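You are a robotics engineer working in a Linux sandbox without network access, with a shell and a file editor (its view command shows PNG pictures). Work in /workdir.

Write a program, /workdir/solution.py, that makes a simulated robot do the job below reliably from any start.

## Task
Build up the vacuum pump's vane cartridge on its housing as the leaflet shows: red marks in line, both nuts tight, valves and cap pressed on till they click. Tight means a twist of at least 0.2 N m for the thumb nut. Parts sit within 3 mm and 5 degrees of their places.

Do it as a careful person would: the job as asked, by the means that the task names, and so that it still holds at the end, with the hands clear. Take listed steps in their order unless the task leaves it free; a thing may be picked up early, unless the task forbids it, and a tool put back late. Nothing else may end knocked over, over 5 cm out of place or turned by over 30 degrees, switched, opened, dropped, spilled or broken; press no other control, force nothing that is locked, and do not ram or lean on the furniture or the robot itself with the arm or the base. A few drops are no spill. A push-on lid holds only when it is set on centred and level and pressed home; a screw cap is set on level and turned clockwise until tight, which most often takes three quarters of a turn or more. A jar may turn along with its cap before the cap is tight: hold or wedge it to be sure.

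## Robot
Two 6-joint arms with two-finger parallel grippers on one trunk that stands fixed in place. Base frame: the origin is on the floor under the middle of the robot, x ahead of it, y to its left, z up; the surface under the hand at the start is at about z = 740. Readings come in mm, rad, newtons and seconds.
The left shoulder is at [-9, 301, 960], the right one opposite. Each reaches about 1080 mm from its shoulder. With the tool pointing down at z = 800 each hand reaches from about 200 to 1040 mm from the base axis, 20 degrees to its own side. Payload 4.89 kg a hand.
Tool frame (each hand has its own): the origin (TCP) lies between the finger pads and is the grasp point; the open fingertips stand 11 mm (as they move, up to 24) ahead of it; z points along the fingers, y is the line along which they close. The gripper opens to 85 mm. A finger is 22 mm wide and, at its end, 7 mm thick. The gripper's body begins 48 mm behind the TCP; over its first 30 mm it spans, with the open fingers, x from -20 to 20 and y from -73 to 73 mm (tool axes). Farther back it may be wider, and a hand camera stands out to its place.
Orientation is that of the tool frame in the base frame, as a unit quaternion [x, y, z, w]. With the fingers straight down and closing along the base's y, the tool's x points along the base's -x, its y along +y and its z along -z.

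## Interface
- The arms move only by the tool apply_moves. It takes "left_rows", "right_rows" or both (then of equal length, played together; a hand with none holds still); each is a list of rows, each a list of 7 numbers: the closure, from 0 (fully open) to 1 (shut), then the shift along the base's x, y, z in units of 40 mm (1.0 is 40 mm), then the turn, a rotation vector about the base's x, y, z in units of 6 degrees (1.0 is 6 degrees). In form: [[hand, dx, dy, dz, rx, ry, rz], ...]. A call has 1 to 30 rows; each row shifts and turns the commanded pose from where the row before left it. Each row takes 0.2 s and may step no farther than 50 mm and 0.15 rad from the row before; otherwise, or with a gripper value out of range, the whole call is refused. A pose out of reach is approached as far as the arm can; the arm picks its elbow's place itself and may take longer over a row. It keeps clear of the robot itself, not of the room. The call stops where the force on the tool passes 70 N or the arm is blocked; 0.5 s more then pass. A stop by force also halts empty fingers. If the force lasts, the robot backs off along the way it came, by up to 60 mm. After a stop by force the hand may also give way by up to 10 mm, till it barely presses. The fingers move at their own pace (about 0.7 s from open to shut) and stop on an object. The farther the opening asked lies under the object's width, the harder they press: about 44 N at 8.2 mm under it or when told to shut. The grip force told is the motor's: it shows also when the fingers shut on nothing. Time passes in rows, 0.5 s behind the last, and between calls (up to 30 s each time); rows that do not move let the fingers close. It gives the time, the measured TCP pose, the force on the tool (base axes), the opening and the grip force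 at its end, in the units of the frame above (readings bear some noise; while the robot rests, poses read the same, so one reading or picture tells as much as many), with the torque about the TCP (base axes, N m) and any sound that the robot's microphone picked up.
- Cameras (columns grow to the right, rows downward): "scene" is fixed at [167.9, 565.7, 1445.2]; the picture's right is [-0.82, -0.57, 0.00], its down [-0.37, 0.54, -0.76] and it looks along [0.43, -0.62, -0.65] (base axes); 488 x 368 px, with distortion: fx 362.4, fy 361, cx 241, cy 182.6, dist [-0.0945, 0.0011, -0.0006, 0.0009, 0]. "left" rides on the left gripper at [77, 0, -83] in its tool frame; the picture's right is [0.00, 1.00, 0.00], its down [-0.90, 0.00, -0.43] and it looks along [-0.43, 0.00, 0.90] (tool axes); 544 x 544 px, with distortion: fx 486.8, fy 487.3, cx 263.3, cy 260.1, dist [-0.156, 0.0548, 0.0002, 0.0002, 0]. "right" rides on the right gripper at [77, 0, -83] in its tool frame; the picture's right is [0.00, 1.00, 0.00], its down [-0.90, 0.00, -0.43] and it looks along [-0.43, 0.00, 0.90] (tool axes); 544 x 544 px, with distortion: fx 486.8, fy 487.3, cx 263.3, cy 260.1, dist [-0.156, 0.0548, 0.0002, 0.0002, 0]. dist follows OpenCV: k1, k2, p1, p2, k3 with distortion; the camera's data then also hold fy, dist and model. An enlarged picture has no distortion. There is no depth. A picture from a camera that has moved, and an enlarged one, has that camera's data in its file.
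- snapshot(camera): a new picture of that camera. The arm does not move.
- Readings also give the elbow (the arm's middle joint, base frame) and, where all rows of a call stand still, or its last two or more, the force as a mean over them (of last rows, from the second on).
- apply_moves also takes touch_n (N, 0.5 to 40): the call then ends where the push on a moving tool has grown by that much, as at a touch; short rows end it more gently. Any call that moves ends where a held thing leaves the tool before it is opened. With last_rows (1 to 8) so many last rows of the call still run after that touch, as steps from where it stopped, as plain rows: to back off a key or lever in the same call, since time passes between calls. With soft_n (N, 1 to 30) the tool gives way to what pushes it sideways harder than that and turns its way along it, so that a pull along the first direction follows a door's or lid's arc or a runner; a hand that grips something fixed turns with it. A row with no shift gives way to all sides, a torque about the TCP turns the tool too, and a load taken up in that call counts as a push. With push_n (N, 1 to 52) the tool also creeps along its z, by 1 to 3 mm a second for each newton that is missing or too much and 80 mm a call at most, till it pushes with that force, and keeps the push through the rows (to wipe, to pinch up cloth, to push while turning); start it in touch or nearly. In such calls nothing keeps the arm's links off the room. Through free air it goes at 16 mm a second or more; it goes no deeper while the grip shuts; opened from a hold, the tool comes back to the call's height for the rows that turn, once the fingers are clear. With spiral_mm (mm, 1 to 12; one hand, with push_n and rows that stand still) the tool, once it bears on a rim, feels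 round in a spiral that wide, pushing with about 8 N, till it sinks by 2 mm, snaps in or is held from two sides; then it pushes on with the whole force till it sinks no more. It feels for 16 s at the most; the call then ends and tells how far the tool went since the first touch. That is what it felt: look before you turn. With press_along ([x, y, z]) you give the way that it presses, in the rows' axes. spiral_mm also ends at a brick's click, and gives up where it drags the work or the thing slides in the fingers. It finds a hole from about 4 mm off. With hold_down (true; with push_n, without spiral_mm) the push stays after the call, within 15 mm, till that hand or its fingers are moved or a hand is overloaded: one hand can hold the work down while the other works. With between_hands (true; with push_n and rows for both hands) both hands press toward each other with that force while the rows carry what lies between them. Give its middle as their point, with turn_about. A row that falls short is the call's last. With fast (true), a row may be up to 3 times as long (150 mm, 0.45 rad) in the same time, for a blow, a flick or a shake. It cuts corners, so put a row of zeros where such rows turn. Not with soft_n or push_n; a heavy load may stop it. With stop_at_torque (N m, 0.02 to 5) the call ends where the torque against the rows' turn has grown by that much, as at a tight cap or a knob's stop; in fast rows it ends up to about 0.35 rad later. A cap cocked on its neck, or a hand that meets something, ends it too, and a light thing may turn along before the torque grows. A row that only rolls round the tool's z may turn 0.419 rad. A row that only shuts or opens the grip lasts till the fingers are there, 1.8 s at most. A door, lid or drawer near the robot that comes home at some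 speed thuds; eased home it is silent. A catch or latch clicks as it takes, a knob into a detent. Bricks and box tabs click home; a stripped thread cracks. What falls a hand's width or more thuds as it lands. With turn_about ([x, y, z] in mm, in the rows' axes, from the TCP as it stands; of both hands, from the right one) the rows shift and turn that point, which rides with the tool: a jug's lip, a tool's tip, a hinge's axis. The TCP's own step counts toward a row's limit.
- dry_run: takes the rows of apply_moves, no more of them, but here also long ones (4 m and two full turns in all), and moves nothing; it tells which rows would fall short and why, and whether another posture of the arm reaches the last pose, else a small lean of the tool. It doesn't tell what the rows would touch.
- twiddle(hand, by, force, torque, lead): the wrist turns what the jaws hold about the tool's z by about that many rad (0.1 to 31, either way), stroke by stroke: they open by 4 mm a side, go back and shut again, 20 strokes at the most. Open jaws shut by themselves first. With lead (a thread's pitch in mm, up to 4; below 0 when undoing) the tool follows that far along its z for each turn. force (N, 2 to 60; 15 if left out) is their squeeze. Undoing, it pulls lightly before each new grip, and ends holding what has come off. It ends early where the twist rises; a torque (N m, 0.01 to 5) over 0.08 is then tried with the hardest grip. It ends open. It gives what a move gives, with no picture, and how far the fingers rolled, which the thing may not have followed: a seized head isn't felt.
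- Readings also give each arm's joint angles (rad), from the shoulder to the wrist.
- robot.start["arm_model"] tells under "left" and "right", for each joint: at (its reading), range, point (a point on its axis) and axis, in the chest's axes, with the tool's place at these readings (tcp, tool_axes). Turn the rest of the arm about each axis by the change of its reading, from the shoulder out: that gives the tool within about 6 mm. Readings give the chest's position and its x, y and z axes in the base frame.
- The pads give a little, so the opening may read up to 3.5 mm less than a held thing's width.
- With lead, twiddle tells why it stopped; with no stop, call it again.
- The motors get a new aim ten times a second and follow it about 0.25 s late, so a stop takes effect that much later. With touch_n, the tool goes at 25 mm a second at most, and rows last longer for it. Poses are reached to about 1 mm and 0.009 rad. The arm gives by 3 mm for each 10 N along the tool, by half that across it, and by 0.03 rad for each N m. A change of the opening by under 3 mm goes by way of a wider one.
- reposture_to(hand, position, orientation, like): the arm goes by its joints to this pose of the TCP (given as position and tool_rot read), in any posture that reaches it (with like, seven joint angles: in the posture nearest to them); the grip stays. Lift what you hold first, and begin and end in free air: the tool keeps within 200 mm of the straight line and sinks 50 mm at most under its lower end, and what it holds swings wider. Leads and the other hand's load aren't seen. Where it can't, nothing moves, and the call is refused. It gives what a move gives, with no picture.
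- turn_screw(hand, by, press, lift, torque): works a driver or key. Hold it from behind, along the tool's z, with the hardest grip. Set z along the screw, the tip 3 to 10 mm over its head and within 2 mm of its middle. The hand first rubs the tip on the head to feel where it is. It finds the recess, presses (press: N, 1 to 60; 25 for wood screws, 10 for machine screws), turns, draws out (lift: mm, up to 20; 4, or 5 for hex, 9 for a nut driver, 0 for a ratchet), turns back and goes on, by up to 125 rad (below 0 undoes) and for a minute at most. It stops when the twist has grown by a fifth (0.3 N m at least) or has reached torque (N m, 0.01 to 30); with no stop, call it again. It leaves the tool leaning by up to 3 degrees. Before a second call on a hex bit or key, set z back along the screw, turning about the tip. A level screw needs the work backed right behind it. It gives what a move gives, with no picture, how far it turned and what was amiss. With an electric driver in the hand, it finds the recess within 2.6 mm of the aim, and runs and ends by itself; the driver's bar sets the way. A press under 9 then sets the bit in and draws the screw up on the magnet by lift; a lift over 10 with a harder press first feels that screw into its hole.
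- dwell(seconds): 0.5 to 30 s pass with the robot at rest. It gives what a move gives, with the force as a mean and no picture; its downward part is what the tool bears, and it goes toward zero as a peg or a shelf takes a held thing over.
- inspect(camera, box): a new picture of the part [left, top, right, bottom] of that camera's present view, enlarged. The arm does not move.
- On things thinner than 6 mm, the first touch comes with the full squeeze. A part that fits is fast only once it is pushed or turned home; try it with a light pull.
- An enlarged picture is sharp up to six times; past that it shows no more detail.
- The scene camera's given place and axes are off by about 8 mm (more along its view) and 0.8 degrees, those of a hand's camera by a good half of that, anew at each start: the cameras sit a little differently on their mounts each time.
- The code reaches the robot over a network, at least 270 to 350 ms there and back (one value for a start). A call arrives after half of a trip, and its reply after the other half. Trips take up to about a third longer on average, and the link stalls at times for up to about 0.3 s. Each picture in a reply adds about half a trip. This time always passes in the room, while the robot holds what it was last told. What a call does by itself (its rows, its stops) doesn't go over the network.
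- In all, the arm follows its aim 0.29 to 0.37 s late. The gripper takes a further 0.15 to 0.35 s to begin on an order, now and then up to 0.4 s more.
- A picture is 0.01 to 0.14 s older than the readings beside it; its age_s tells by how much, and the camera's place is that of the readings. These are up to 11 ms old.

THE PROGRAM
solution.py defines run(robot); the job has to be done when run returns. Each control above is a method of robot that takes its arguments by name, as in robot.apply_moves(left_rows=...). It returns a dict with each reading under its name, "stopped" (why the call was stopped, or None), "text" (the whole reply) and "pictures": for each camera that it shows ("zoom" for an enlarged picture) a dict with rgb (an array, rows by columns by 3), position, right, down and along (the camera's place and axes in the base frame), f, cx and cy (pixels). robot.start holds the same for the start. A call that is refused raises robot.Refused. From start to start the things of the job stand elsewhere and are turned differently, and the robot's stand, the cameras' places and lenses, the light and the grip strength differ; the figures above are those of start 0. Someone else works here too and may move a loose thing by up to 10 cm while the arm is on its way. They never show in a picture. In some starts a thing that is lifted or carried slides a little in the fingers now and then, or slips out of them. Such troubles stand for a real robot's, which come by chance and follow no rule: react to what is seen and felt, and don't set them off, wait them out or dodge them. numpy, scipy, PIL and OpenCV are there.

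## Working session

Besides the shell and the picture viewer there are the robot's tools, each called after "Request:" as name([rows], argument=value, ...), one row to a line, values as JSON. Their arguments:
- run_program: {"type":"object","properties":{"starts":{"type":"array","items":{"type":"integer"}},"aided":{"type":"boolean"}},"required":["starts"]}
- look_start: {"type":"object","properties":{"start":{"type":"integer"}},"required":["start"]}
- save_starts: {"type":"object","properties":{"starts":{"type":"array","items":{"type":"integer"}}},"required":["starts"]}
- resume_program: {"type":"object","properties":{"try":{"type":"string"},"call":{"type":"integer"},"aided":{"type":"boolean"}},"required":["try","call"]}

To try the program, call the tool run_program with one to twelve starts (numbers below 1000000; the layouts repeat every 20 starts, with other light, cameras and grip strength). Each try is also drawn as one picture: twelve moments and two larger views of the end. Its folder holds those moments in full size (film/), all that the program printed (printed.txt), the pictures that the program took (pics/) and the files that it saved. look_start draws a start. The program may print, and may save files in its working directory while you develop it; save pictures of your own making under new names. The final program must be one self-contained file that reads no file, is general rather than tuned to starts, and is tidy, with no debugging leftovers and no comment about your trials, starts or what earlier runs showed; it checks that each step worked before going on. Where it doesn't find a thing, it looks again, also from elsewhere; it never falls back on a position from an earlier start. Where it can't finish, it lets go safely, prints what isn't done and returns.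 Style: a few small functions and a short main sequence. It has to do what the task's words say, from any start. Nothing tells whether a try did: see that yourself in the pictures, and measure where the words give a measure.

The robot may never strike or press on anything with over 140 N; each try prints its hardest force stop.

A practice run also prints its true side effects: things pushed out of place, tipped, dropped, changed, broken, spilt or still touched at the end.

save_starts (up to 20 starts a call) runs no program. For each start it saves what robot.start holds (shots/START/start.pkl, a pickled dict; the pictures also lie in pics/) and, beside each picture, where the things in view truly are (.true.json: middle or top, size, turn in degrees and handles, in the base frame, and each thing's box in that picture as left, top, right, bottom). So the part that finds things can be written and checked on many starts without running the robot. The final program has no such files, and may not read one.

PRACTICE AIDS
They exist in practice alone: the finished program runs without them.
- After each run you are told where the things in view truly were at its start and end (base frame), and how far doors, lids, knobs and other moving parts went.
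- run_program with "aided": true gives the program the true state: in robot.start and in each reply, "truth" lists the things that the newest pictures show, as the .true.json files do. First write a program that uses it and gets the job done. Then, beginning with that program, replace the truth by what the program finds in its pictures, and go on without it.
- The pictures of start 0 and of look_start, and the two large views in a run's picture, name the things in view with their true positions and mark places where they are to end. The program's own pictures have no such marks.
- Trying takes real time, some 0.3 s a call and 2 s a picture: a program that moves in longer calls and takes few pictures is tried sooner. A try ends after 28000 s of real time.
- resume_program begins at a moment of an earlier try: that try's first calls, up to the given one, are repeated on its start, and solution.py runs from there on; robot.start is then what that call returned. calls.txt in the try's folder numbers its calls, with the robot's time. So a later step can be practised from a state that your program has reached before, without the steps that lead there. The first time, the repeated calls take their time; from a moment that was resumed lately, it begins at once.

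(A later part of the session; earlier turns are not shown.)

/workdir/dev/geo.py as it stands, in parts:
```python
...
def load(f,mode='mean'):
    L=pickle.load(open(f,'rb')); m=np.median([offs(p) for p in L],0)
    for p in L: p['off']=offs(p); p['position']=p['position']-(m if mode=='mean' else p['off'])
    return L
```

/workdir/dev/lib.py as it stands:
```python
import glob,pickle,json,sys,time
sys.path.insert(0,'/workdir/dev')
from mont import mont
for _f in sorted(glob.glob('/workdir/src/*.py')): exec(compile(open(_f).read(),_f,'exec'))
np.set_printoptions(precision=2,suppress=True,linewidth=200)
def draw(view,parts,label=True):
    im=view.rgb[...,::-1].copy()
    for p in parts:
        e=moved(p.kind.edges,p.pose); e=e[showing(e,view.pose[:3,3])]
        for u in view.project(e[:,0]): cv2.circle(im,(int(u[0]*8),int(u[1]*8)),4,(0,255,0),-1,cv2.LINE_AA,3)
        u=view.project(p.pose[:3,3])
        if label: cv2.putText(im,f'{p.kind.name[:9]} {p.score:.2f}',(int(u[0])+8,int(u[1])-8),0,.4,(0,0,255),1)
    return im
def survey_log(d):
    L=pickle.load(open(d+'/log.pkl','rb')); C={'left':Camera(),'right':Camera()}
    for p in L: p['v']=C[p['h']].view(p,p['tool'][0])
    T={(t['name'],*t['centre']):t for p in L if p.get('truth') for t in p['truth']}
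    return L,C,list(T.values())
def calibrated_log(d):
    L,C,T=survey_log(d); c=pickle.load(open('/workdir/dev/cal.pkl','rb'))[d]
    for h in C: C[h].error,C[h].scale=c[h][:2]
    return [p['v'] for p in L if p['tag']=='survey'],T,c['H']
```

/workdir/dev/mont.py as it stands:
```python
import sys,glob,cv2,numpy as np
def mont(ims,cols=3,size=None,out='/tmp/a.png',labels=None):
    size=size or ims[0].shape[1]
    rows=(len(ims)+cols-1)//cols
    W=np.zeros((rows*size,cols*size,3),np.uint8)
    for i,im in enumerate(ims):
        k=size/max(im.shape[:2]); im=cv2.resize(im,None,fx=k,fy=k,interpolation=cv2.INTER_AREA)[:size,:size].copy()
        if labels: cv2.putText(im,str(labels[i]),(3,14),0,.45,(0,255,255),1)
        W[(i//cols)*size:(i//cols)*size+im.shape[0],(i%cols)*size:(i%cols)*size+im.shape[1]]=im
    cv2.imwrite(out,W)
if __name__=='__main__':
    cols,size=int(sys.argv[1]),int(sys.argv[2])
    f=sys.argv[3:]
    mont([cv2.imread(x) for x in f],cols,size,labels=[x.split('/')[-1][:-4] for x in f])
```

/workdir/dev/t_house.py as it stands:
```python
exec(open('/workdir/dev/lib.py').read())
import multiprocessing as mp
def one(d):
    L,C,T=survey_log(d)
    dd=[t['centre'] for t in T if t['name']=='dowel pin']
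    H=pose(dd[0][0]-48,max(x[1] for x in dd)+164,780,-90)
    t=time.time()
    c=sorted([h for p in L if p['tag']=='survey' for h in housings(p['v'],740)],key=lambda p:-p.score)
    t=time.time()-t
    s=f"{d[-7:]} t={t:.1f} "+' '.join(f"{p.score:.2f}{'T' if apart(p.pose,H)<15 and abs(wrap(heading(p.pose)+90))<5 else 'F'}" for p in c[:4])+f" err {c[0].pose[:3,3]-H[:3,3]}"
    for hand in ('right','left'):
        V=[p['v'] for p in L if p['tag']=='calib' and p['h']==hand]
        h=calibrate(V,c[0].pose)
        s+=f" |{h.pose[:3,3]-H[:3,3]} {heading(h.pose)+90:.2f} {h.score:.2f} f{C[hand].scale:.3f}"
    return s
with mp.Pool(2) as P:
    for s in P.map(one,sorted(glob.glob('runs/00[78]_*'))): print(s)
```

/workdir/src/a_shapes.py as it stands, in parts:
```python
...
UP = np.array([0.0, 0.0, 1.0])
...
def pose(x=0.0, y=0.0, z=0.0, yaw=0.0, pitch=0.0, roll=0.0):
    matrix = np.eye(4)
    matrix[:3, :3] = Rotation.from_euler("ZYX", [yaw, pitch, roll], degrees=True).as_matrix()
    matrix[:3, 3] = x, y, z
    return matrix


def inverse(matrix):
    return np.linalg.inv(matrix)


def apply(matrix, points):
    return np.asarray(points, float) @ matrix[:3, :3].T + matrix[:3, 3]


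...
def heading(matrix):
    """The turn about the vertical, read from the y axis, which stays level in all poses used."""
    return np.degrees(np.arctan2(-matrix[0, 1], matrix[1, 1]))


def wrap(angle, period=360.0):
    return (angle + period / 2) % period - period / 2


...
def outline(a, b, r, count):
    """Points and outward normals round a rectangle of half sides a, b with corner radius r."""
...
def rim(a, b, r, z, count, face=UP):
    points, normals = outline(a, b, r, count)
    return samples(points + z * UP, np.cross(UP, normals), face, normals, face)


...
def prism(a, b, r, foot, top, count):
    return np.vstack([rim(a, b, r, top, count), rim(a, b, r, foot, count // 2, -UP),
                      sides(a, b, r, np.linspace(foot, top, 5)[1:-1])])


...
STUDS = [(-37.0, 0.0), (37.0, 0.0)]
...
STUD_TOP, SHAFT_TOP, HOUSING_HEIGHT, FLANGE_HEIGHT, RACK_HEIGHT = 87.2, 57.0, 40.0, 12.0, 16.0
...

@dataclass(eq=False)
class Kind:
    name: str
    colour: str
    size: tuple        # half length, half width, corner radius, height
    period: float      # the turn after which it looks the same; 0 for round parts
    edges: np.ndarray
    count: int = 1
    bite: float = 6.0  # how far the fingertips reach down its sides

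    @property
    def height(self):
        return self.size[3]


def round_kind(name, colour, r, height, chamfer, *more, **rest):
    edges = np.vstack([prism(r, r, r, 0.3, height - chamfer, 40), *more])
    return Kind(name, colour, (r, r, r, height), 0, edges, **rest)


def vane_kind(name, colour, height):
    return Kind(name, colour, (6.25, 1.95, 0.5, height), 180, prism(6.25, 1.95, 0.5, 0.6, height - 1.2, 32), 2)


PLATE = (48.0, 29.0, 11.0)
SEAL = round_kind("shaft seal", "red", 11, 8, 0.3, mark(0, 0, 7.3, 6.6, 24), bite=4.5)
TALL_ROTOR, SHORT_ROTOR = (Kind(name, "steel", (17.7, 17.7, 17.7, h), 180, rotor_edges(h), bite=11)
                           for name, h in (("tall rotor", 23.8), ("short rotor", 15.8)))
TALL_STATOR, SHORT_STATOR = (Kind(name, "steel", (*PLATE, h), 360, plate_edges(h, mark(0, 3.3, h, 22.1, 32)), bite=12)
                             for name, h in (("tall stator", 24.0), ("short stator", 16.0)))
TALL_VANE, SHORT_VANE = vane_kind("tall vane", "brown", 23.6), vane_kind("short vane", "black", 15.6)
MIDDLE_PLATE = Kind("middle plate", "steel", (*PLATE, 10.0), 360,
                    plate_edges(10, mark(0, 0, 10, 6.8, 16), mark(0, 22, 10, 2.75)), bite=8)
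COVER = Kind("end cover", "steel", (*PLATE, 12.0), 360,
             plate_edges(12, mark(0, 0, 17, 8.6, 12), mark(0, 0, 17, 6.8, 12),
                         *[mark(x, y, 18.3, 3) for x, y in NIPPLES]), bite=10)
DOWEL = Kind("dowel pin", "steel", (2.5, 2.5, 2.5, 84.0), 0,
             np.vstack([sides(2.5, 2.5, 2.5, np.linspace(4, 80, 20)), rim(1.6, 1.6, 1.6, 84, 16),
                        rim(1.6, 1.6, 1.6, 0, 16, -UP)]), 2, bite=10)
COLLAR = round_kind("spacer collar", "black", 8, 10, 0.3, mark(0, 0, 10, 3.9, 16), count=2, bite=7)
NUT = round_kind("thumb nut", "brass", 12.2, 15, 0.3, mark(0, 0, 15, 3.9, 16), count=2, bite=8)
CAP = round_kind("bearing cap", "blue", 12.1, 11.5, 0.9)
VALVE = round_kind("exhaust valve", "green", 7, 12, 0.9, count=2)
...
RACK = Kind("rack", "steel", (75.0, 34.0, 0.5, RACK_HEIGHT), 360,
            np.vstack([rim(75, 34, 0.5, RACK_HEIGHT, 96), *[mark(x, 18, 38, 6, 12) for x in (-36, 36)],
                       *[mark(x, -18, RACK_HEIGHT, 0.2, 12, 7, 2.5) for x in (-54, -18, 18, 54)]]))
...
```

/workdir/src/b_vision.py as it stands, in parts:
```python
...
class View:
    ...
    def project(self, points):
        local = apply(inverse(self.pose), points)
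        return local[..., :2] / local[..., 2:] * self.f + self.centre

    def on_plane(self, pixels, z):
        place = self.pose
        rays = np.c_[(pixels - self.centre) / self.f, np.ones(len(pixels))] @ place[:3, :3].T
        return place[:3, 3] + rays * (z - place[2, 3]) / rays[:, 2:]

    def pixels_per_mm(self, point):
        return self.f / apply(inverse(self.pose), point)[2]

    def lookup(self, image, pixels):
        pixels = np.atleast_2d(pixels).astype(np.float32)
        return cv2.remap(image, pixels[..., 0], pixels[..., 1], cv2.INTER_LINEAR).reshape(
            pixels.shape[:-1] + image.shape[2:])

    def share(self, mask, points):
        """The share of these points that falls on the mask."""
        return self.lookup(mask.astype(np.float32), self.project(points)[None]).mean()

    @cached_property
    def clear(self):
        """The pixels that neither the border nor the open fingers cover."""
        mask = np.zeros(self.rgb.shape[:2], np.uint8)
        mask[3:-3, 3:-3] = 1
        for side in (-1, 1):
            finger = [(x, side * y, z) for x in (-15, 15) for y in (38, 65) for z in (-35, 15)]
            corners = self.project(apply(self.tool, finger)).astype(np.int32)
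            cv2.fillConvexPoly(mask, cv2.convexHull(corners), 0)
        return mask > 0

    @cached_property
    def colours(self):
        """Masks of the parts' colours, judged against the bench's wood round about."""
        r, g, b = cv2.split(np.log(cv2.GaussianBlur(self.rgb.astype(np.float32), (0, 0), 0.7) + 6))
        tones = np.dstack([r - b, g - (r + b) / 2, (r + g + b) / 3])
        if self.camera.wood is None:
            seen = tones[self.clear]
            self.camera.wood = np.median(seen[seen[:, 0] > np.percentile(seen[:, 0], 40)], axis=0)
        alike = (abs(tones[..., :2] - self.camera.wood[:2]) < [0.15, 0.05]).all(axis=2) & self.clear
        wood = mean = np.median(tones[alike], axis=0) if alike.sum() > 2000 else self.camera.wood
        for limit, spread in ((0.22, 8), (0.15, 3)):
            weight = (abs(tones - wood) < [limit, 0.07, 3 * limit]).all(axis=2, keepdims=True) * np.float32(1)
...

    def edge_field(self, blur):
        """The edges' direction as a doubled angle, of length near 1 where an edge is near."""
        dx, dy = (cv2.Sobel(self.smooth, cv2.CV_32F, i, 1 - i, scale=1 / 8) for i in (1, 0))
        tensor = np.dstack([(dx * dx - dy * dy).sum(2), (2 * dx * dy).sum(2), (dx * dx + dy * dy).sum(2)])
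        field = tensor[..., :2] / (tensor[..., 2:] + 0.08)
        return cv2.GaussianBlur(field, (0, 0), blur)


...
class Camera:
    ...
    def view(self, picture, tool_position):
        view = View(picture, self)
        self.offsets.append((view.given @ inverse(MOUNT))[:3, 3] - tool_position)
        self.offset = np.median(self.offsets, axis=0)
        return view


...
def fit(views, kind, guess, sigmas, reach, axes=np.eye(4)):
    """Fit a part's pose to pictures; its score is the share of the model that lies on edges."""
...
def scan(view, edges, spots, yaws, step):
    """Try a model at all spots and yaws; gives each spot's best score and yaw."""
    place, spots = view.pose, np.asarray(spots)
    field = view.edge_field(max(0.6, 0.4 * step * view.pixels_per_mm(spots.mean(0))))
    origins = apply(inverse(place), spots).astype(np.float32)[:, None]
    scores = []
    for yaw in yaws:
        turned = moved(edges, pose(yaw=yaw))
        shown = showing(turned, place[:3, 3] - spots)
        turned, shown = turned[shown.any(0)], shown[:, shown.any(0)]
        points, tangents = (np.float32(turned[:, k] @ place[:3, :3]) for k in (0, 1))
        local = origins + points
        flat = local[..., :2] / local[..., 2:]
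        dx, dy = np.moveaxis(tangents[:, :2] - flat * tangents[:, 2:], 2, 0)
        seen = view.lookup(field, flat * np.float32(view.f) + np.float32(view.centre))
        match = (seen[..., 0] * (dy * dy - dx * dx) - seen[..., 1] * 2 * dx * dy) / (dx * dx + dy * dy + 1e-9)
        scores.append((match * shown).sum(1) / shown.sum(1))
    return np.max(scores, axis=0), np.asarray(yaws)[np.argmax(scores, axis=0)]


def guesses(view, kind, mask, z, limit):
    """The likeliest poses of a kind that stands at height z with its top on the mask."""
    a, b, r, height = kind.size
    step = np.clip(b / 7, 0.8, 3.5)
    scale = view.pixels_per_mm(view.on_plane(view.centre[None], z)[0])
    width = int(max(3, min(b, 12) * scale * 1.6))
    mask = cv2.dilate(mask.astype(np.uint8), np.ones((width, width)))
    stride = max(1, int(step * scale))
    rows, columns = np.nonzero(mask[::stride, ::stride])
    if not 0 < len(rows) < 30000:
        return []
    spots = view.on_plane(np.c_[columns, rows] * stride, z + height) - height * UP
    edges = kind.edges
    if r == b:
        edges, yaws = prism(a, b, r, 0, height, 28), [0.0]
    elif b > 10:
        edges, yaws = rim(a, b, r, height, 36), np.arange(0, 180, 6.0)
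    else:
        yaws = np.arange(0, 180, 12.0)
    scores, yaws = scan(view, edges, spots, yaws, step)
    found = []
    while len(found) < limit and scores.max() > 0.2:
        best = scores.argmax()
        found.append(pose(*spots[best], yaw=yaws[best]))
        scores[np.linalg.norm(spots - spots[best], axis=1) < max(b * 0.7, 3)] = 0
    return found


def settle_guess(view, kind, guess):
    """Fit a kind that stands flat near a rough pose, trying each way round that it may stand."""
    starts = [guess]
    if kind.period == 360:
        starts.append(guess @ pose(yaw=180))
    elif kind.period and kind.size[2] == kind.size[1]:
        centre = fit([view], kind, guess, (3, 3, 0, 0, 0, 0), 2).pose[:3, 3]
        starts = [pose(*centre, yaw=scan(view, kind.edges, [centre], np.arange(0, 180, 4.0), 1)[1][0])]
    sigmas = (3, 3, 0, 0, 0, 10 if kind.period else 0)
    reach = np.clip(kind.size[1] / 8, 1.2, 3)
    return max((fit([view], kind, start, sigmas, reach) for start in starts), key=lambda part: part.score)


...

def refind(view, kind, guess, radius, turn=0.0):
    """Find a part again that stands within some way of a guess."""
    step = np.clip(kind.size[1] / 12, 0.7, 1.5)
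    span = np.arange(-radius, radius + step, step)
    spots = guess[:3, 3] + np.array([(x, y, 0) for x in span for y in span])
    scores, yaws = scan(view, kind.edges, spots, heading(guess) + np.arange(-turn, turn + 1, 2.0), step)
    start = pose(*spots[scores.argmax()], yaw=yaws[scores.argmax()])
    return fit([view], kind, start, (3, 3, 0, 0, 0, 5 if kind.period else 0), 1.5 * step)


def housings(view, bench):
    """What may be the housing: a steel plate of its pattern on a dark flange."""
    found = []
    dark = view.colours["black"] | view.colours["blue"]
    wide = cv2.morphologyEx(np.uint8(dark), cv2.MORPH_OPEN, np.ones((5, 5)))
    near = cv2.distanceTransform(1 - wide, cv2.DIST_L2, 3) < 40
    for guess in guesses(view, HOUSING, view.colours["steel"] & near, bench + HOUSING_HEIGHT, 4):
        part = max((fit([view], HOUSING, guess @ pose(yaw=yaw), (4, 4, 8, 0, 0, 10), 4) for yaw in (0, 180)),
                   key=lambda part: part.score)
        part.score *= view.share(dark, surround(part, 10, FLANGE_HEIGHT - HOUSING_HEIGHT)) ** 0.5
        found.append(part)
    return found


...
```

View /tmp/a.png

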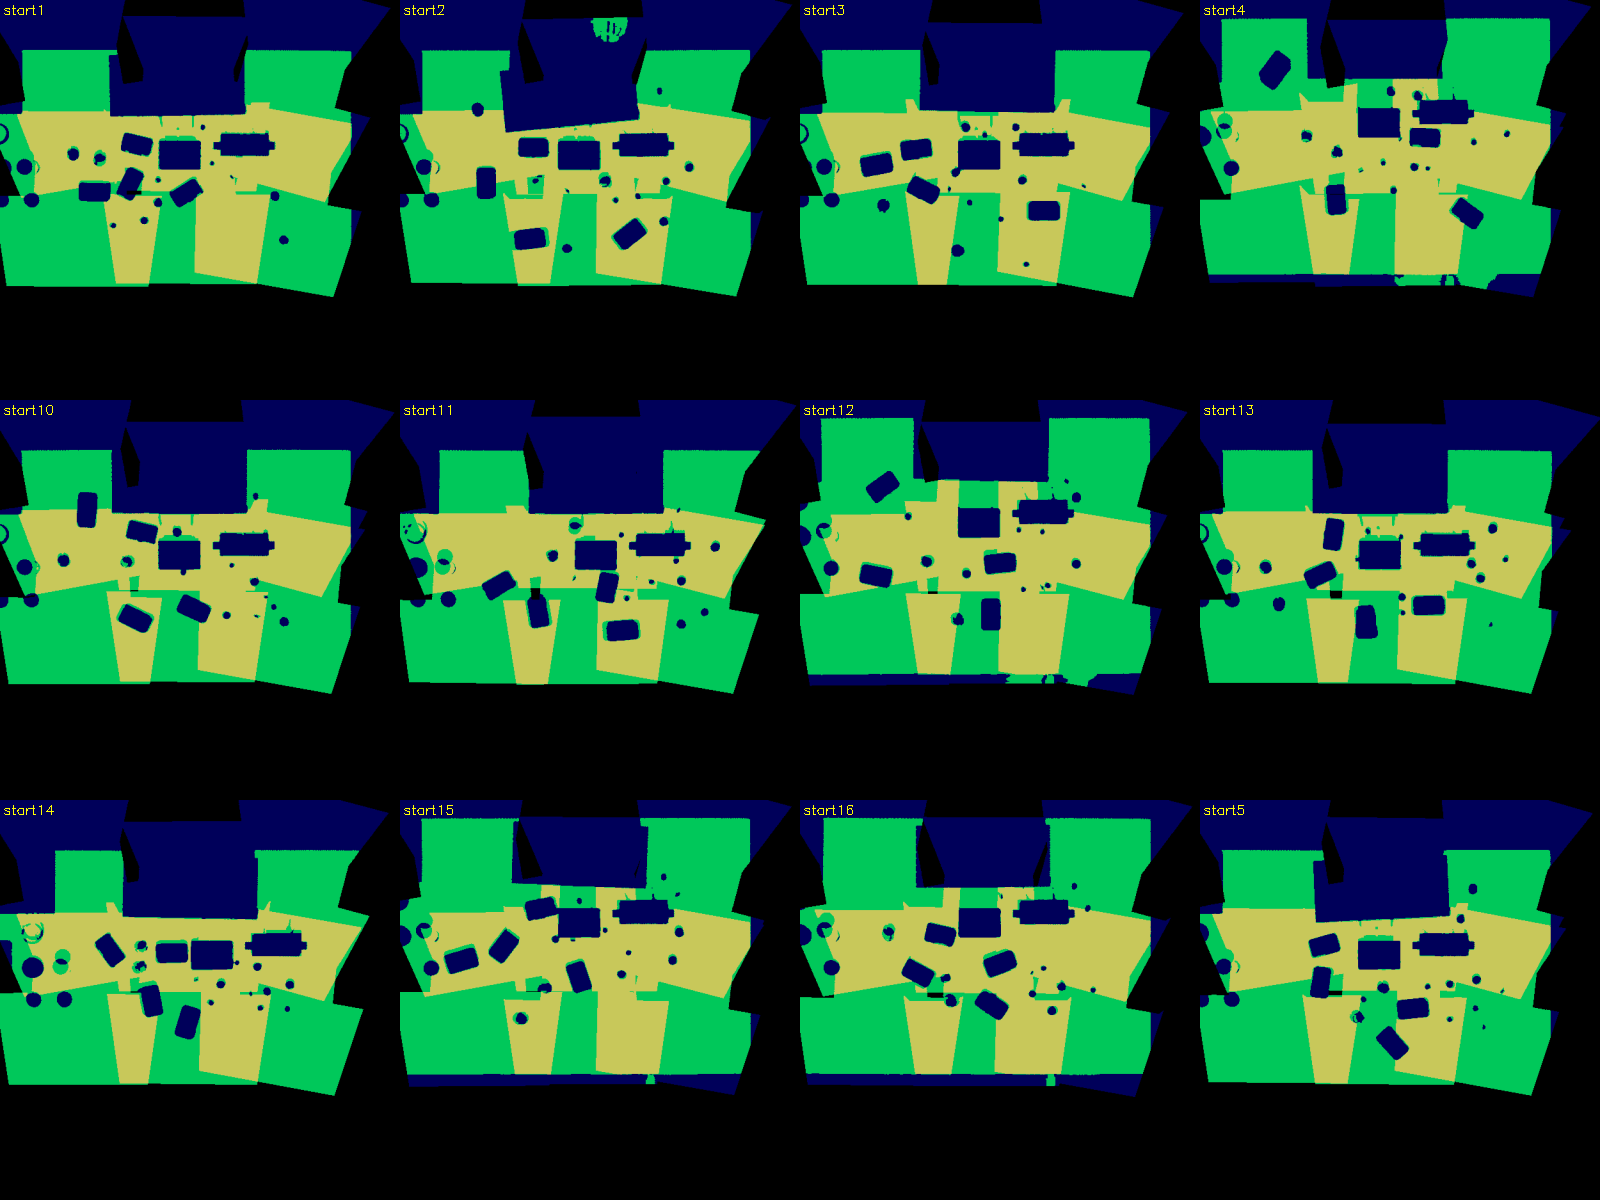

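```bash
cd /workdir; python3 - <<'E'
p='src/a_shapes.py'; s=open(p).read()
s=s[:s.index('@dataclass(eq=False)\nclass Part')]+'''@dataclass(eq=False)
class Part:
    kind: Kind
    pose: np.ndarray
    score: float = 1.0

    @property
    def size(self):
        return self.kind.size


@dataclass(eq=False)
class Solid:
    """Something to keep clear of: a rounded box that reaches down from its top without end."""
    pose: np.ndarray
    size: tuple


def post(frame, x, y, radius, height):
    return Solid(frame @ pose(x, y), (radius, radius, radius, height))


def distance_outside(size, points):
    """Signed distance in plan from a rounded rectangle."""
    a, b, r = size[:3]
    dx, dy = abs(points[..., 0]) - a + r, abs(points[..., 1]) - b + r
    return np.hypot(np.maximum(dx, 0), np.maximum(dy, 0)) + np.minimum(np.maximum(dx, dy), 0) - r


def distance_from(solid, points):
    local = apply(inverse(solid.pose), points)
    return np.maximum(distance_outside(solid.size, local), local[..., 2] - solid.size[3])


def surround(solid, margin, z, count=32):
    a, b, r, _ = solid.size
    return apply(solid.pose, outline(a + margin, b + margin, max(r + margin, 0.1), count)[0] + z * UP)


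def overlap(first, second):
    """Whether either one's middle lies in the other."""
    return any(distance_outside(one.size, apply(inverse(one.pose), other.pose[:3, 3])) < 1.5
               for one, other in ((first, second), (second, first)))
'''
open(p,'w').write(s)

p='src/b_vision.py'; s=open(p).read()
i=s.index('def guesses('); j=s.index('def refind(')
s=s[:i]+'''def guesses(view, kind, mask, z, limit):
    """The likeliest poses of a kind that stands at height z with its top on the mask."""
    a, b, r, height = kind.size
    step = np.clip(b / 7, 0.8, 3.5)
    scale = view.pixels_per_mm(view.on_plane(view.centre[None], z)[0])
    window, stride = int(max(3, 2 * b * scale)), max(1, int(step * scale))
    rows, columns = np.nonzero(cv2.blur(np.float32(mask), (window, window))[::stride, ::stride] > 0.27)
    if not 0 < len(rows) < 30000:
        return []
    spots = view.on_plane(np.c_[columns, rows] * stride, z + height) - height * UP
    edges, yaws = kind.edges, np.arange(0, 180, 12.0)
    if r == b:
        edges, yaws = prism(a, b, r, 0, height, 28), [0.0]
    elif b > 10:
        edges, yaws = rim(a, b, r, height, 36), np.arange(0, 180, 6.0)
    scores, yaws = scan(view, edges, spots, yaws, step)
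    found = []
    while len(found) < limit and scores.max() > 0.22:
        best = scores.argmax()
        found.append(pose(*spots[best], yaw=yaws[best]))
        scores[np.linalg.norm(spots - spots[best], axis=1) < max(b, 4)] = 0
    return found


def settle_guess(view, kind, guess):
    """Fit a kind that stands flat near a rough pose, trying each way round that it may stand."""
    starts = [guess]
    if kind.period == 360:
        starts.append(guess @ pose(yaw=180))
    elif kind.period and kind.size[2] == kind.size[1]:
        centre = fit([view], kind, guess, (3, 3, 0, 0, 0, 0), 2).pose[:3, 3]
        starts = [pose(*centre, yaw=scan(view, kind.edges, [centre], np.arange(0, 180, 4.0), 1)[1][0])]
    sigmas = (3, 3, 0, 0, 0, 10 if kind.period else 0)
    reach = np.clip(kind.size[1] / 8, 1.2, 3)
    return max((fit([view], kind, start, sigmas, reach) for start in starts), key=lambda part: part.score)


def identify(view, family, guess):
    """Which of a family of look-alikes fits best where the first one was guessed."""
    top = view.project(apply(guess, family[0].height * UP))[None]
    starts = [view.on_plane(top, guess[2, 3] + kind.height)[0] - kind.height * UP for kind in family]
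    return max((settle_guess(view, kind, pose(*start, yaw=heading(guess))) for kind, start in zip(family, starts)),
               key=lambda part: part.score)


def fringe(view, part, margin):
    """Pixels at a margin in mm round a part's silhouette, one for each direction."""
    pixels = view.project(np.vstack([surround(part, 0, z, 64) for z in (0, part.size[3])]))
    directions = outline(1, 1, 1, 24)[1][:, :2]
    reach = pixels @ directions.T
    scale = view.pixels_per_mm(part.pose[:3, 3])
    weights = np.exp((reach - reach.max(0)) / (0.3 * scale))
    return ((weights / weights.sum(0)).T @ pixels + directions * margin * scale)[None]


def looks_right(view, part):
    """Whether a part is in full view, of its own colour and stands out from what is round it."""
    kind, colour = part.kind, view.colours[part.kind.colour]
    face = surround(part, -min(2.0, kind.size[1] * 0.6), kind.height - 0.5)
    if view.share(view.clear, surround(part, 0, kind.height)) < 0.85 or view.share(colour, face) < 0.5:
        return False
    if kind.colour == "black":
        inside, outside = (view.lookup(view.light, fringe(view, part, margin)) for margin in (-1.3, 2.5))
        return np.percentile(outside - inside, 15 if kind.period else 45) > 0.15
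    return kind.colour == "steel" or view.lookup(np.float32(colour), fringe(view, part, 2.5)).mean() < 0.4


def silhouettes(view, solids, floor, grow):
    mask = np.zeros(view.rgb.shape[:2], np.uint8)
    for solid in solids:
        count = int(24 + solid.size[0])
        points = np.vstack([surround(solid, grow, z, count) for z in (0, solid.size[3] + grow)])
        points[:, 2] = np.maximum(points[:, 2], floor)
        points = points[apply(inverse(view.pose), points)[:, 2] > 20]
        if len(points):
            cv2.fillConvexPoly(mask, cv2.convexHull(np.int32(view.project(points).round())), 1)
    return mask > 0


def detect(view, family, z, free, limit=5):
    """All parts of a family of look-alikes that stand at height z on the free pixels."""
    mask = view.colours[family[0].colour] & free
    found = [identify(view, family, guess) for guess in guesses(view, family[0], mask, z, limit)]
    return strongest([part for part in found if part.score > 0.42 and looks_right(view, part)])


def strongest(parts):
    kept = []
    for part in sorted(parts, key=lambda part: -part.score):
        if not any(overlap(part, other) for other in kept):
            kept.append(part)
    return kept


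'''+s[j:]
s=s.replace('''    @cached_property
    def colours(self):
        """Masks of the parts' colours, judged against the bench's wood round about."""
        r, g, b = cv2.split(np.log(cv2.GaussianBlur(self.rgb.astype(np.float32), (0, 0), 0.7) + 6))
        tones = np.dstack([r - b, g - (r + b) / 2, (r + g + b) / 3])
''','''    @cached_property
    def tones(self):
        """Warmth, greenness and lightness, as logarithms."""
        r, g, b = cv2.split(np.log(cv2.GaussianBlur(self.rgb.astype(np.float32), (0, 0), 0.7) + 6))
        return np.dstack([r - b, g - (r + b) / 2, (r + g + b) / 3])

    @cached_property
    def light(self):
        return self.tones[..., 2].copy()

    @cached_property
    def colours(self):
        """Masks of the parts' colours, judged against the bench's wood round about."""
        tones = self.tones
''')
s=s.replace("view.colours[\"steel\"] & near, bench","(view.colours[\"steel\"] & near), bench").replace('(view.colours["steel"] & near), bench','view.colours["steel"] & near, bench')
open(p,'w').write(s)
E
cat > src/c_bench.py <<'E'


# ---------------------------------------------------------------- the bench

FAMILIES = [[SHORT_STATOR, TALL_STATOR, MIDDLE_PLATE, COVER], [TALL_ROTOR, SHORT_ROTOR],
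            [NUT], [CAP], [SEAL], [VALVE], [TALL_VANE], [COLLAR], [SHORT_VANE]]
LEAFLET_HALF_WIDTH, LEAFLET_LENGTH, LEAFLET_LEAN = 209.0, 320.0, 60.0


def wood_at(views, points):
    """Which points of the bench any picture shows as bare wood."""
    return np.any([(view.lookup(np.float32(view.colours["wood"]), view.project(points)) > 0.5)
                   & (apply(inverse(view.pose), points)[..., 2] > 50) for view in views], axis=0)


def find_leaflet(views, floor):
    """The leaflet's foot: the edge of the wide gap in the wood behind the housing."""
    cells = np.dstack([*np.mgrid[-600:600:2.0, 0:400:2.0], np.zeros((600, 200))])
    wood = wood_at(views, apply(floor, cells))
    feet = np.mgrid[-220:220:3.0, 70:220:2.0].reshape(2, -1).T

    def bare(yaw, margin):
        half = LEAFLET_HALF_WIDTH + margin
        border = [(x, -margin, 0) for x in np.linspace(-200, 200, 40)]
        border += [(side * half, y, 0) for side in (-1, 1) for y in range(10, 130, 10)]
        index = np.int32((feet[:, None] + apply(pose(yaw=yaw), border)[:, :2] + [600, 0]) / 2)
        return wood[index[..., 0], index[..., 1].clip(0, 199)].mean(1)

    yaws = np.arange(-15, 15.1, 1.0)
    scores = np.array([bare(yaw, 2) + bare(yaw, 7) - bare(yaw, -2) - bare(yaw, -7) for yaw in yaws])
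    turn, foot = np.unravel_index(scores.argmax(), scores.shape)
    paper = floor @ pose(*feet[foot], yaw=yaws[turn], roll=LEAFLET_LEAN)
    return Solid(paper @ pose(0, LEAFLET_LENGTH / 2, -200), (LEAFLET_HALF_WIDTH, LEAFLET_LENGTH / 2, 0.5, 200))


def find_walls(views, z):
    """The walls stand where the wood ends, ahead of the robot and to its right."""
    cells = np.dstack([*np.mgrid[200:1400:4.0, -900:600:4.0], np.full((300, 375), z)])
    wood = wood_at(views, cells)
    back, right = cells[wood.sum(1) > 25, 0, 0].max(), cells[0, wood.sum(0) > 25, 1].min()
    return [Solid(pose(back + 100, 0, z), (100, 2000, 1, 2000)), Solid(pose(0, right - 100, z), (2000, 100, 1, 2000))]


class Bench:
    """What is known of the bench: its fixtures, the loose parts, other things and what is built."""

    def __init__(self, housing, views):
        self.housing, self.z = housing, housing[2, 3] - HOUSING_HEIGHT
        self.floor = housing @ pose(z=-HOUSING_HEIGHT)
        self.flange = Solid(self.floor, (64, 44, 3, FLANGE_HEIGHT))
        self.leaflet, self.walls = find_leaflet(views, self.floor), find_walls(views, self.z)
        racks = [rack for view in views for rack in detect(view, [RACK], self.z, self.open_pixels(view, [self.leaflet]))]
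        self.rack = max(racks, key=lambda rack: rack.score, default=None)
        self.parts, self.clutter, self.built = [], [], []

    def fixtures(self):
        """All that stands fast but the flange and the walls."""
        floor, rack = self.floor, self.rack.pose
        return [self.leaflet, self.rack, Solid(rack, (97, 11, 1, 6)), *[post(rack, x, 18, 7, 38) for x in (-36, 36)],
                Solid(floor, (*PLATE, HOUSING_HEIGHT)), Solid(self.housing, (5.1, 3.5, 1, SHAFT_TOP)),
                *[post(self.housing, x, y, 3, STUD_TOP) for x, y in STUDS],
                *[post(floor, x, y, 5.5, FLANGE_HEIGHT + 5) for x in (-56, 56) for y in (-36, 36)], *self.built]

    def obstacles(self, but=None):
        loose = [thing for thing in self.parts + self.clutter if but is None or not overlap(thing, but)]
        return [*self.fixtures(), self.flange, *self.walls, *loose]

    def open_pixels(self, view, solids):
        """The pixels near bare wood that these solids do not cover."""
        reach = 45 * view.pixels_per_mm(view.on_plane(view.centre[None], self.z)[0])
        near = cv2.distanceTransform(np.uint8(~view.colours["wood"]), cv2.DIST_L2, 3) < reach
        return near & view.clear & ~silhouettes(view, solids + self.walls, self.z, 2)

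    def in_view(self, view, thing):
        return (apply(inverse(view.pose), thing.pose[:3, 3])[2] > 50
                and view.share(view.clear, surround(thing, 0, min(thing.size[3], 24))) > 0.9)

    def observe(self, view):
        """Bring the loose things up to date with one picture."""
        racked = [part for part in self.parts if overlap(part, self.rack)]
        free = self.open_pixels(view, [*self.fixtures(), self.flange, *racked])
        found = []
        for family in FAMILIES:
            new = detect(view, family, self.z, free)
            free &= ~silhouettes(view, new, self.z, 1.5)
            found += [part for part in new if not any(overlap(part, solid) for solid in (self.flange, self.rack))]
        kept = []
        for part in self.parts:
            if part not in racked and self.in_view(view, part):
                part.score *= 0.85 * (view.share(view.colours["wood"], surround(part, -1, part.size[3])) < 0.5)
            kept += [part] * (part.score > 0.25)
        self.parts = strongest(found + kept)
        self.note_clutter(view, free)

    def note_clutter(self, view, free):
        """Keep as an obstacle whatever else lies on the wood."""
        scale = view.pixels_per_mm(view.on_plane(view.centre[None], self.z)[0])
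        rest = free & ~view.colours["wood"] & ~silhouettes(view, self.obstacles(but=None)[:-len(self.clutter) or None], self.z, 5)
        rest = cv2.morphologyEx(np.uint8(rest), cv2.MORPH_OPEN, np.ones((int(3 * scale) + 1,) * 2))
        self.clutter = [thing for thing in self.clutter if not self.in_view(view, thing)]
        for contour in cv2.findContours(rest, cv2.RETR_EXTERNAL, cv2.CHAIN_APPROX_SIMPLE)[0]:
            (x, y), (length, width), yaw = cv2.minAreaRect(np.float32(view.on_plane(contour[:, 0], self.z)[:, :2]))
            thing = Solid(pose(x, y, self.z, yaw), (length / 2, width / 2, 1, min(60, 1.5 * min(length, width))))
            if max(length, width) < 120 and view.share(view.colours["wood"], surround(thing, 4, 0)) > 0.6:
                self.clutter.append(thing)

    def search_flange(self, view):
        """Look for small parts that stand on the housing's flange."""
        free = silhouettes(view, [self.flange], self.z, 8) & ~silhouettes(view, self.fixtures(), self.z, 0)
        for kind in (SHORT_VANE, TALL_VANE):
            found = detect(view, [kind], self.z + FLANGE_HEIGHT, free, 25)
            self.parts = strongest(self.parts + [part for part in found if overlap(part, self.flange)])
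E
cat > dev/t_det.py <<'E'
exec(open('/workdir/dev/lib.py').read())
import multiprocessing as mp
from collections import Counter
def one(d):
    V,T,H=calibrated_log(d)
    t=time.time(); b=Bench(H,V); t1=time.time()-t
    lf=inverse(H)@b.leaflet.pose@pose(0,-160,200)
    for v in V: b.observe(v)
    t=time.time()-t
    s=f'{d[9:]} t={t1:.0f},{t:.0f} rack{(inverse(H)@b.rack.pose)[:2,3].round()} {b.rack.score:.2f} lf{lf[:2,3].round()} '
    n=Counter(p.kind for p in b.parts)
    for f in FAMILIES:
        for k in f:
            c=[p for p in b.parts if p.kind is k]
            if len(c)!=(k.count if k is not TALL_VANE else 0) or any(p.score<.5 for p in c): s+=f"{k.name}:{[(round(float(p.score),2),*apply(inverse(H),p.pose[:3,3])[:2].astype(int).tolist()) for p in c]} "
    for tr in T:
        for p in b.parts:
            if np.linalg.norm(p.pose[:2,3]-tr['centre'][:2])<6:
                if p.kind.name!=tr['name']: s+=f"WRONG {tr['name']} as {p.kind.name}; "
                elif p.kind.period and abs(wrap(heading(p.pose)-tr['yaw'],p.kind.period))>8: s+=f"YAW {tr['name']} {wrap(heading(p.pose)-tr['yaw'],p.kind.period):.0f}; "
    s+=' clutter '+str([(*c.pose[:2,3].astype(int).tolist(),int(c.size[0]),int(c.size[1])) for c in b.clutter if c.pose[1,3]<360])
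    return s
with mp.Pool(2) as P:
    for s in P.map(one,sorted(glob.glob('runs/00[78]_*'))): print(s)
E
time python3 dev/t_det.py
```

```text
multiprocessing.pool.RemoteTraceback: 
"""
Traceback (most recent call last):
  File "/workdir/dev/t_det.py", line 8, in one
    for v in V: b.observe(v)
                ~~~~~~~~~^^^
  File "/workdir/src/c_bench.py", line 91, in observe
    kept += [part] * (part.score > 0.25)
            ~~~~~~~^~~~~~~~~~~~~~~~~~~~~
TypeError: can't multiply sequence by non-int of type 'numpy.bool'
"""

The above exception was the direct cause of the following exception:

Traceback (most recent call last):
  File "/workdir/dev/t_det.py", line 24, in <module>
    for s in P.map(one,sorted(glob.glob('runs/00[78]_*'))): print(s)
             ~~~~~^^^^^^^^^^^^^^^^^^^^^^^^^^^^^^^^^^^^^^^^
TypeError: can't multiply sequence by non-int of type 'numpy.bool'

real	1m18.408s
user	2m7.894s
sys	0m7.093s
```

```bash
cd /workdir; python3 - <<'E'
p='src/c_bench.py'; s=open(p).read()
s=s.replace('''        kept = []
        for part in self.parts:
            if part not in racked and self.in_view(view, part):
                part.score *= 0.85 * (view.share(view.colours["wood"], surround(part, -1, part.size[3])) < 0.5)
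            kept += [part] * (part.score > 0.25)
        self.parts = strongest(found + kept)
''','''        for part in self.parts:
            if part not in racked and self.in_view(view, part):
                part.score *= 0.85 * (view.share(view.colours["wood"], surround(part, -1, part.size[3])) < 0.5)
        self.parts = strongest(found + [part for part in self.parts if part.score > 0.25])
''')
s=s.replace('''~silhouettes(view, self.obstacles(but=None)[:-len(self.clutter) or None], self.z, 5)''','''~silhouettes(view, [*self.fixtures(), self.flange, *self.parts], self.z, 5)''')
open(p,'w').write(s)
E
export OMP_NUM_THREADS=1 OPENBLAS_NUM_THREADS=1; time python3 dev/t_det.py
```

```text
start1 t=10,25 rack[200.  30.] 0.80 lf[ -4. 126.] tall stator:[] short vane:[(0.81, 277, 55), (0.8, 277, 2), (0.77, 277, 47), (0.56, 161, -68), (0.37, -156, -140)]  clutter [(616, 123, 36, 16), (662, 84, 18, 40)]
start2 t=11,26 rack[200.  28.] 0.83 lf[-22.  92.] thumb nut:[(0.8, 342, -40)] short vane:[(0.81, 277, 3), (0.73, 276, 55), (0.7, 277, 46), (0.7, -122, -65), (0.65, -38, -112)]  clutter [(425, -20, 13, 15)]
start3 t=12,26 rack[200.  30.] 0.82 lf[ 23. 138.] tall stator:[] tall vane:[(0.51, -190, -137)] short vane:[(0.73, 277, 8), (0.72, 324, -97), (0.54, -92, -108), (0.41, -178, -83)]  clutter [(613, 112, 50, 36), (586, 101, 24, 40), (643, 137, 7, 20)]
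start4 t=11,30 rack[199.  29.] 0.81 lf[-16. 138.] short stator:[] tall vane:[(0.54, 246, -310), (0.5, -518, -36)]  clutter [(610, 81, 14, 33), (568, 79, 39, 32), (328, -258, 9, 18)]
start10 t=10,24 rack[200.  30.] 0.73 lf[ -1. 130.] exhaust valve:[(0.8, 238, 179), (0.75, 162, -33), (0.48, -443, -137)] tall vane:[(0.52, -131, 37)] short vane:[(0.84, 277, 9), (0.81, 277, 48), (0.79, 277, 55), (0.54, 269, -134), (0.49, 239, -192)]  clutter []
start11 t=10,27 rack[200.  30.] 0.82 lf[  2. 130.] short stator:[] tall vane:[(0.55, -527, -62)] short vane:[(0.66, 212, 139), (0.62, 257, 136), (0.58, 278, -223), (0.5, -65, -74)]  clutter [(579, 350, 24, 23), (539, 65, 49, 34), (541, 73, 51, 32)]
start12 t=10,29 rack[199.  29.] 0.71 lf[  2. 134.] tall vane:[(0.51, -518, -37)] short vane:[(0.76, 276, 4), (0.72, 194, -203), (0.48, 271, 124)]  clutter [(331, -261, 6, 16)]
start13 t=10,28 rack[200.  30.] 0.83 lf[  2. 130.] short stator:[] short vane:[(0.87, 345, -217), (0.78, 277, 8), (0.71, 277, 56), (0.57, -70, -15)]  clutter [(657, 126, 32, 48), (662, 115, 31, 36), (818, -249, 1, 2), (670, 126, 22, 53)]
start14 t=10,26 rack[200.  29.] 0.82 lf[-67. 118.] spacer collar:[(0.81, 236, -169), (0.68, 151, -166), (0.46, -525, 149)] short vane:[(0.75, -53, -249), (0.62, -48, -78), (0.58, 123, -122)]  clutter [(579, 300, 23, 23), (680, 312, 24, 24)]
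start15 t=10,32 rack[199.  30.] 0.81 lf[ -1. 118.] tall rotor:[] exhaust valve:[(0.88, 0, 67), (0.87, 80, -23), (0.54, 79, -32)] tall vane:[(0.55, -518, -36)] spacer collar:[(0.7, 263, 140), (0.63, 152, -93), (0.41, -20, -51)] short vane:[(0.81, -100, -211), (0.7, 276, 5), (0.58, 305, 84)] WRONG short vane as spacer collar;  clutter [(906, -289, 1, 1), (617, 49, 12, 22)]
start16 t=11,35 rack[200.  30.] 0.79 lf[ 11. 112.] short stator:[] shaft seal:[] tall vane:[(0.58, 162, -232), (0.53, -517, -32), (0.5, 173, -237), (0.47, -208, -188), (0.46, -534, -71)] short vane:[(0.74, 277, 5), (0.71, 68, 79), (0.6, 161, -155)]  clutter [(667, 132, 46, 35), (601, -224, 10, 4), (659, 129, 51, 30)]
start5 t=11,28 rack[199.  29.] 0.78 lf[ 11. 114.] tall stator:[] tall vane:[(0.6, -154, -88), (0.5, -149, -87)] short vane:[(0.82, 323, -226), (0.76, 277, 8), (0.71, 277, 51), (0.64, 382, -113), (0.51, -187, -36)]  clutter [(639, 123, 28, 55), (665, 120, 17, 35)]
start6 t=9,22 rack[200.  29.] 0.81 lf[  8. 108.] short vane:[(0.78, 277, 4), (0.72, 14, -160), (0.72, 277, 48), (0.52, -50, 74), (0.45, 220, 107)]  clutter []
start7 t=10,29 rack[200.  29.] 0.83 lf[ -1. 130.] thumb nut:[(0.59, 280, -30)] tall vane:[(0.43, -522, -52)]  clutter [(578, 302, 23, 23), (733, -583, 6, 14), (678, 312, 24, 24)]
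start8 t=8,26 rack[200.  29.] 0.82 lf[  2. 130.] short stator:[] short vane:[(0.81, 269, -331), (0.79, 264, -337), (0.78, 277, 8), (0.73, 277, 48), (0.72, 259, -345), (0.61, 87, -60), (0.6, 75, -125)]  clutter [(679, 118, 23, 56), (672, 112, 34, 51), (674, 102, 31, 48)]
start9 t=9,24 rack[199.  30.] 0.80 lf[ 23. 126.] short vane:[(0.79, 277, 3), (0.76, 377, -206), (0.72, 276, 55)]  clutter []
real	3m48.144s
user	6m22.332s
sys	0m6.867s
```

```bash
cd /workdir; cat > /tmp/t.py <<'E'
exec(open('/workdir/dev/lib.py').read())
ims=[];lab=[]
def crop(d,xy,R,frame=False,n=2):
    V,T,H=calibrated_log(glob.glob(f'runs/00[78]_start{d}')[0])
    P=apply(H,[*xy,-30]) if frame else np.array([*xy,755.])
    k=0
    for v in V:
        u=v.project(P)
        if (u>10).all() and (u<534).all() and v.clear[int(u[1]),int(u[0])] and k<n:
            k+=1
            c=v.colours; m=np.zeros_like(v.rgb); m[c['wood']]=(0,80,0); m[c['steel']]=(200,200,200); m[c['black']]=(0,0,200); m[c['black']&c['steel']]=(200,0,200); m[c['blue']]=(255,0,0); m[c['red']]=(0,255,255);m[c['brown']]=(0,128,255)
            f=lambda im: cv2.resize(cv2.getRectSubPix(im,(2*R,2*R),tuple(map(float,u))),(130,130),interpolation=cv2.INTER_CUBIC)
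            ims.extend([f(v.rgb[...,::-1].copy()),f(m)]); lab.extend([d,''])
crop(1,(625,95),70);crop(3,(606,116),70);crop(4,(578,74),70);crop(11,(539,70),70);crop(13,(653,126),70);crop(16,(660,133),70);crop(5,(631,125),70);crop(8,(672,106),70)
crop(1,(277,50),30,True);crop(2,(426,-22),30);crop(15,(614,44),40);crop(16,(596,-225),30);crop(8,(269,-331),30,True);crop(15,(-20,-51),30,True);crop(7,(729,-585),30);crop(5,(-187,-36),30,True);crop(14,(-53,-249),30,True);crop(12,(271,124),30,True)
mont(ims,12,130,labels=lab)
E
python3 /tmp/t.py
```

```text
(no output)
```

View /tmp/a.png

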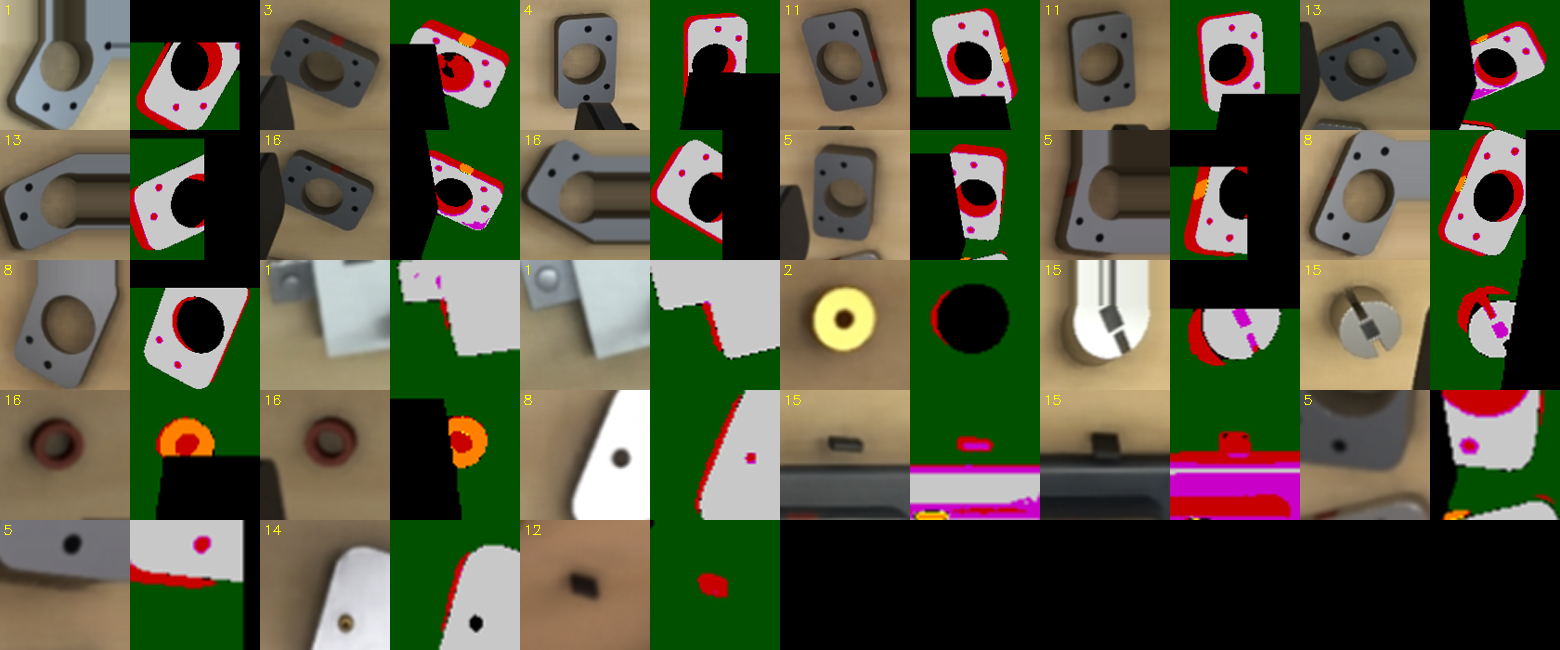

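```bash
cd /workdir; python3 - <<'E'
import pickle
s=pickle.load(open('/workdir/shots/7/start.pkl','rb'))
m=s['arm_model']['left']; print(m['at'],m['point'],m['tcp'],s['left_position'])
p='src/b_vision.py'; s=open(p).read()
s=s.replace('''    def edge_field(self, blur):
        """The edges' direction as a doubled angle, of length near 1 where an edge is near."""
        dx, dy = (cv2.Sobel(self.smooth, cv2.CV_32F, i, 1 - i, scale=1 / 8) for i in (1, 0))
        tensor = np.dstack([(dx * dx - dy * dy).sum(2), (2 * dx * dy).sum(2), (dx * dx + dy * dy).sum(2)])
        field = tensor[..., :2] / (tensor[..., 2:] + 0.08)
        return cv2.GaussianBlur(field, (0, 0), blur)
''','''    @cached_property
    def edge_field(self):
        """The edges' direction as a doubled angle, of length near 1 on an edge."""
        dx, dy = (cv2.Sobel(self.smooth, cv2.CV_32F, i, 1 - i, scale=1 / 8) for i in (1, 0))
        tensor = np.dstack([(dx * dx - dy * dy).sum(2), (2 * dx * dy).sum(2), (dx * dx + dy * dy).sum(2)])
        return tensor[..., :2] / (tensor[..., 2:] + 0.08)
''')
s=s.replace("field = view.edge_field(max(0.6, 0.4 * step * view.pixels_per_mm(spots.mean(0))))","field = cv2.GaussianBlur(view.edge_field, (0, 0), max(0.6, 0.4 * step * view.pixels_per_mm(spots.mean(0))))")
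open(p,'w').write(s)
E
grep -h -m3 -i "touch\|stopped" runs/009_start0/printed.txt runs/005_start0/printed.txt runs/006_start0/printed.txt | cut -c1-300; head -c 1500 runs/009_start0/calls.txt
```

```text
[0.40335, 0.25831, 0.0, 1.43641, 1.69471, 1.57062, 0.40369] [[60.0, 420.0, 0.0], [5.8, 293.1, 0.0], [5.8, 293.1, 0.0], [157.1, 370.9, 410.9], [514.9, 218.3, 362.4], [465.1, 101.4, 362.4], [557.0, 62.2, 262.4]] [557.0, 62.2, 120.4] [557.0, 62.4, 1080.4]
touch stopped in row 2 (right hand): the force on the tool changed by as much as was asked; the commanded pose now lies on the row's line, as far along as the tool got [420.0, -179.3, 750.7] [0.2, 0.3, 0.6] 10.1
touch stopped in row 1 (right hand): the force on the tool changed by as much as was asked; the commanded pose now lies on the row's line, as far along as the tool got [419.8, -179.3, 760.7] [0.3, 0.0, -0.4] 17.1
touch stopped in row 1 (right hand): the force on the tool changed by as much as was asked; the commanded pose now lies on the row's line, as far along as the tool got [419.4, -179.3, 763.8] [0.7, 0.3, 0.7] 24.5
1 2.6 s apply_moves
2 5.8 s apply_moves
3 6.9 s apply_moves
4 10.1 s apply_moves
5 11.5 s dwell
6 12.7 s apply_moves
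7 14.4 s apply_moves
8 15.9 s apply_moves
9 17.1 s apply_moves
10 18.6 s dwell
11 19.7 s apply_moves
12 21.4 s apply_moves
13 23.0 s apply_moves
14 24.5 s apply_moves
15 25.9 s dwell
16 27.1 s apply_moves
17 28.6 s apply_moves
18 30.8 s apply_moves
19 32.1 s apply_moves
20 33.9 s apply_moves
21 35.6 s apply_moves
22 37.0 s dwell
23 38.2 s apply_moves
24 39.7 s apply_moves
25 41.9 s apply_moves
26 45.6 s apply_moves
27 46.8 s apply_moves
28 48.6 s dwell
29 48.9 s inspect
30 51.0 s apply_moves
31 52.8 s dwell
32 53.1 s inspect
33 55.1 s apply_moves
34 56.9 s dwell
35 57.2 s inspect
36 60.7 s apply_moves
37 62.5 s dwell
38 62.8 s inspect
39 64.8 s apply_moves
40 66.6 s dwell
41 66.9 s inspect
42 68.9 s apply_moves
43 70.7 s dwell
44 71.0 s inspect
```

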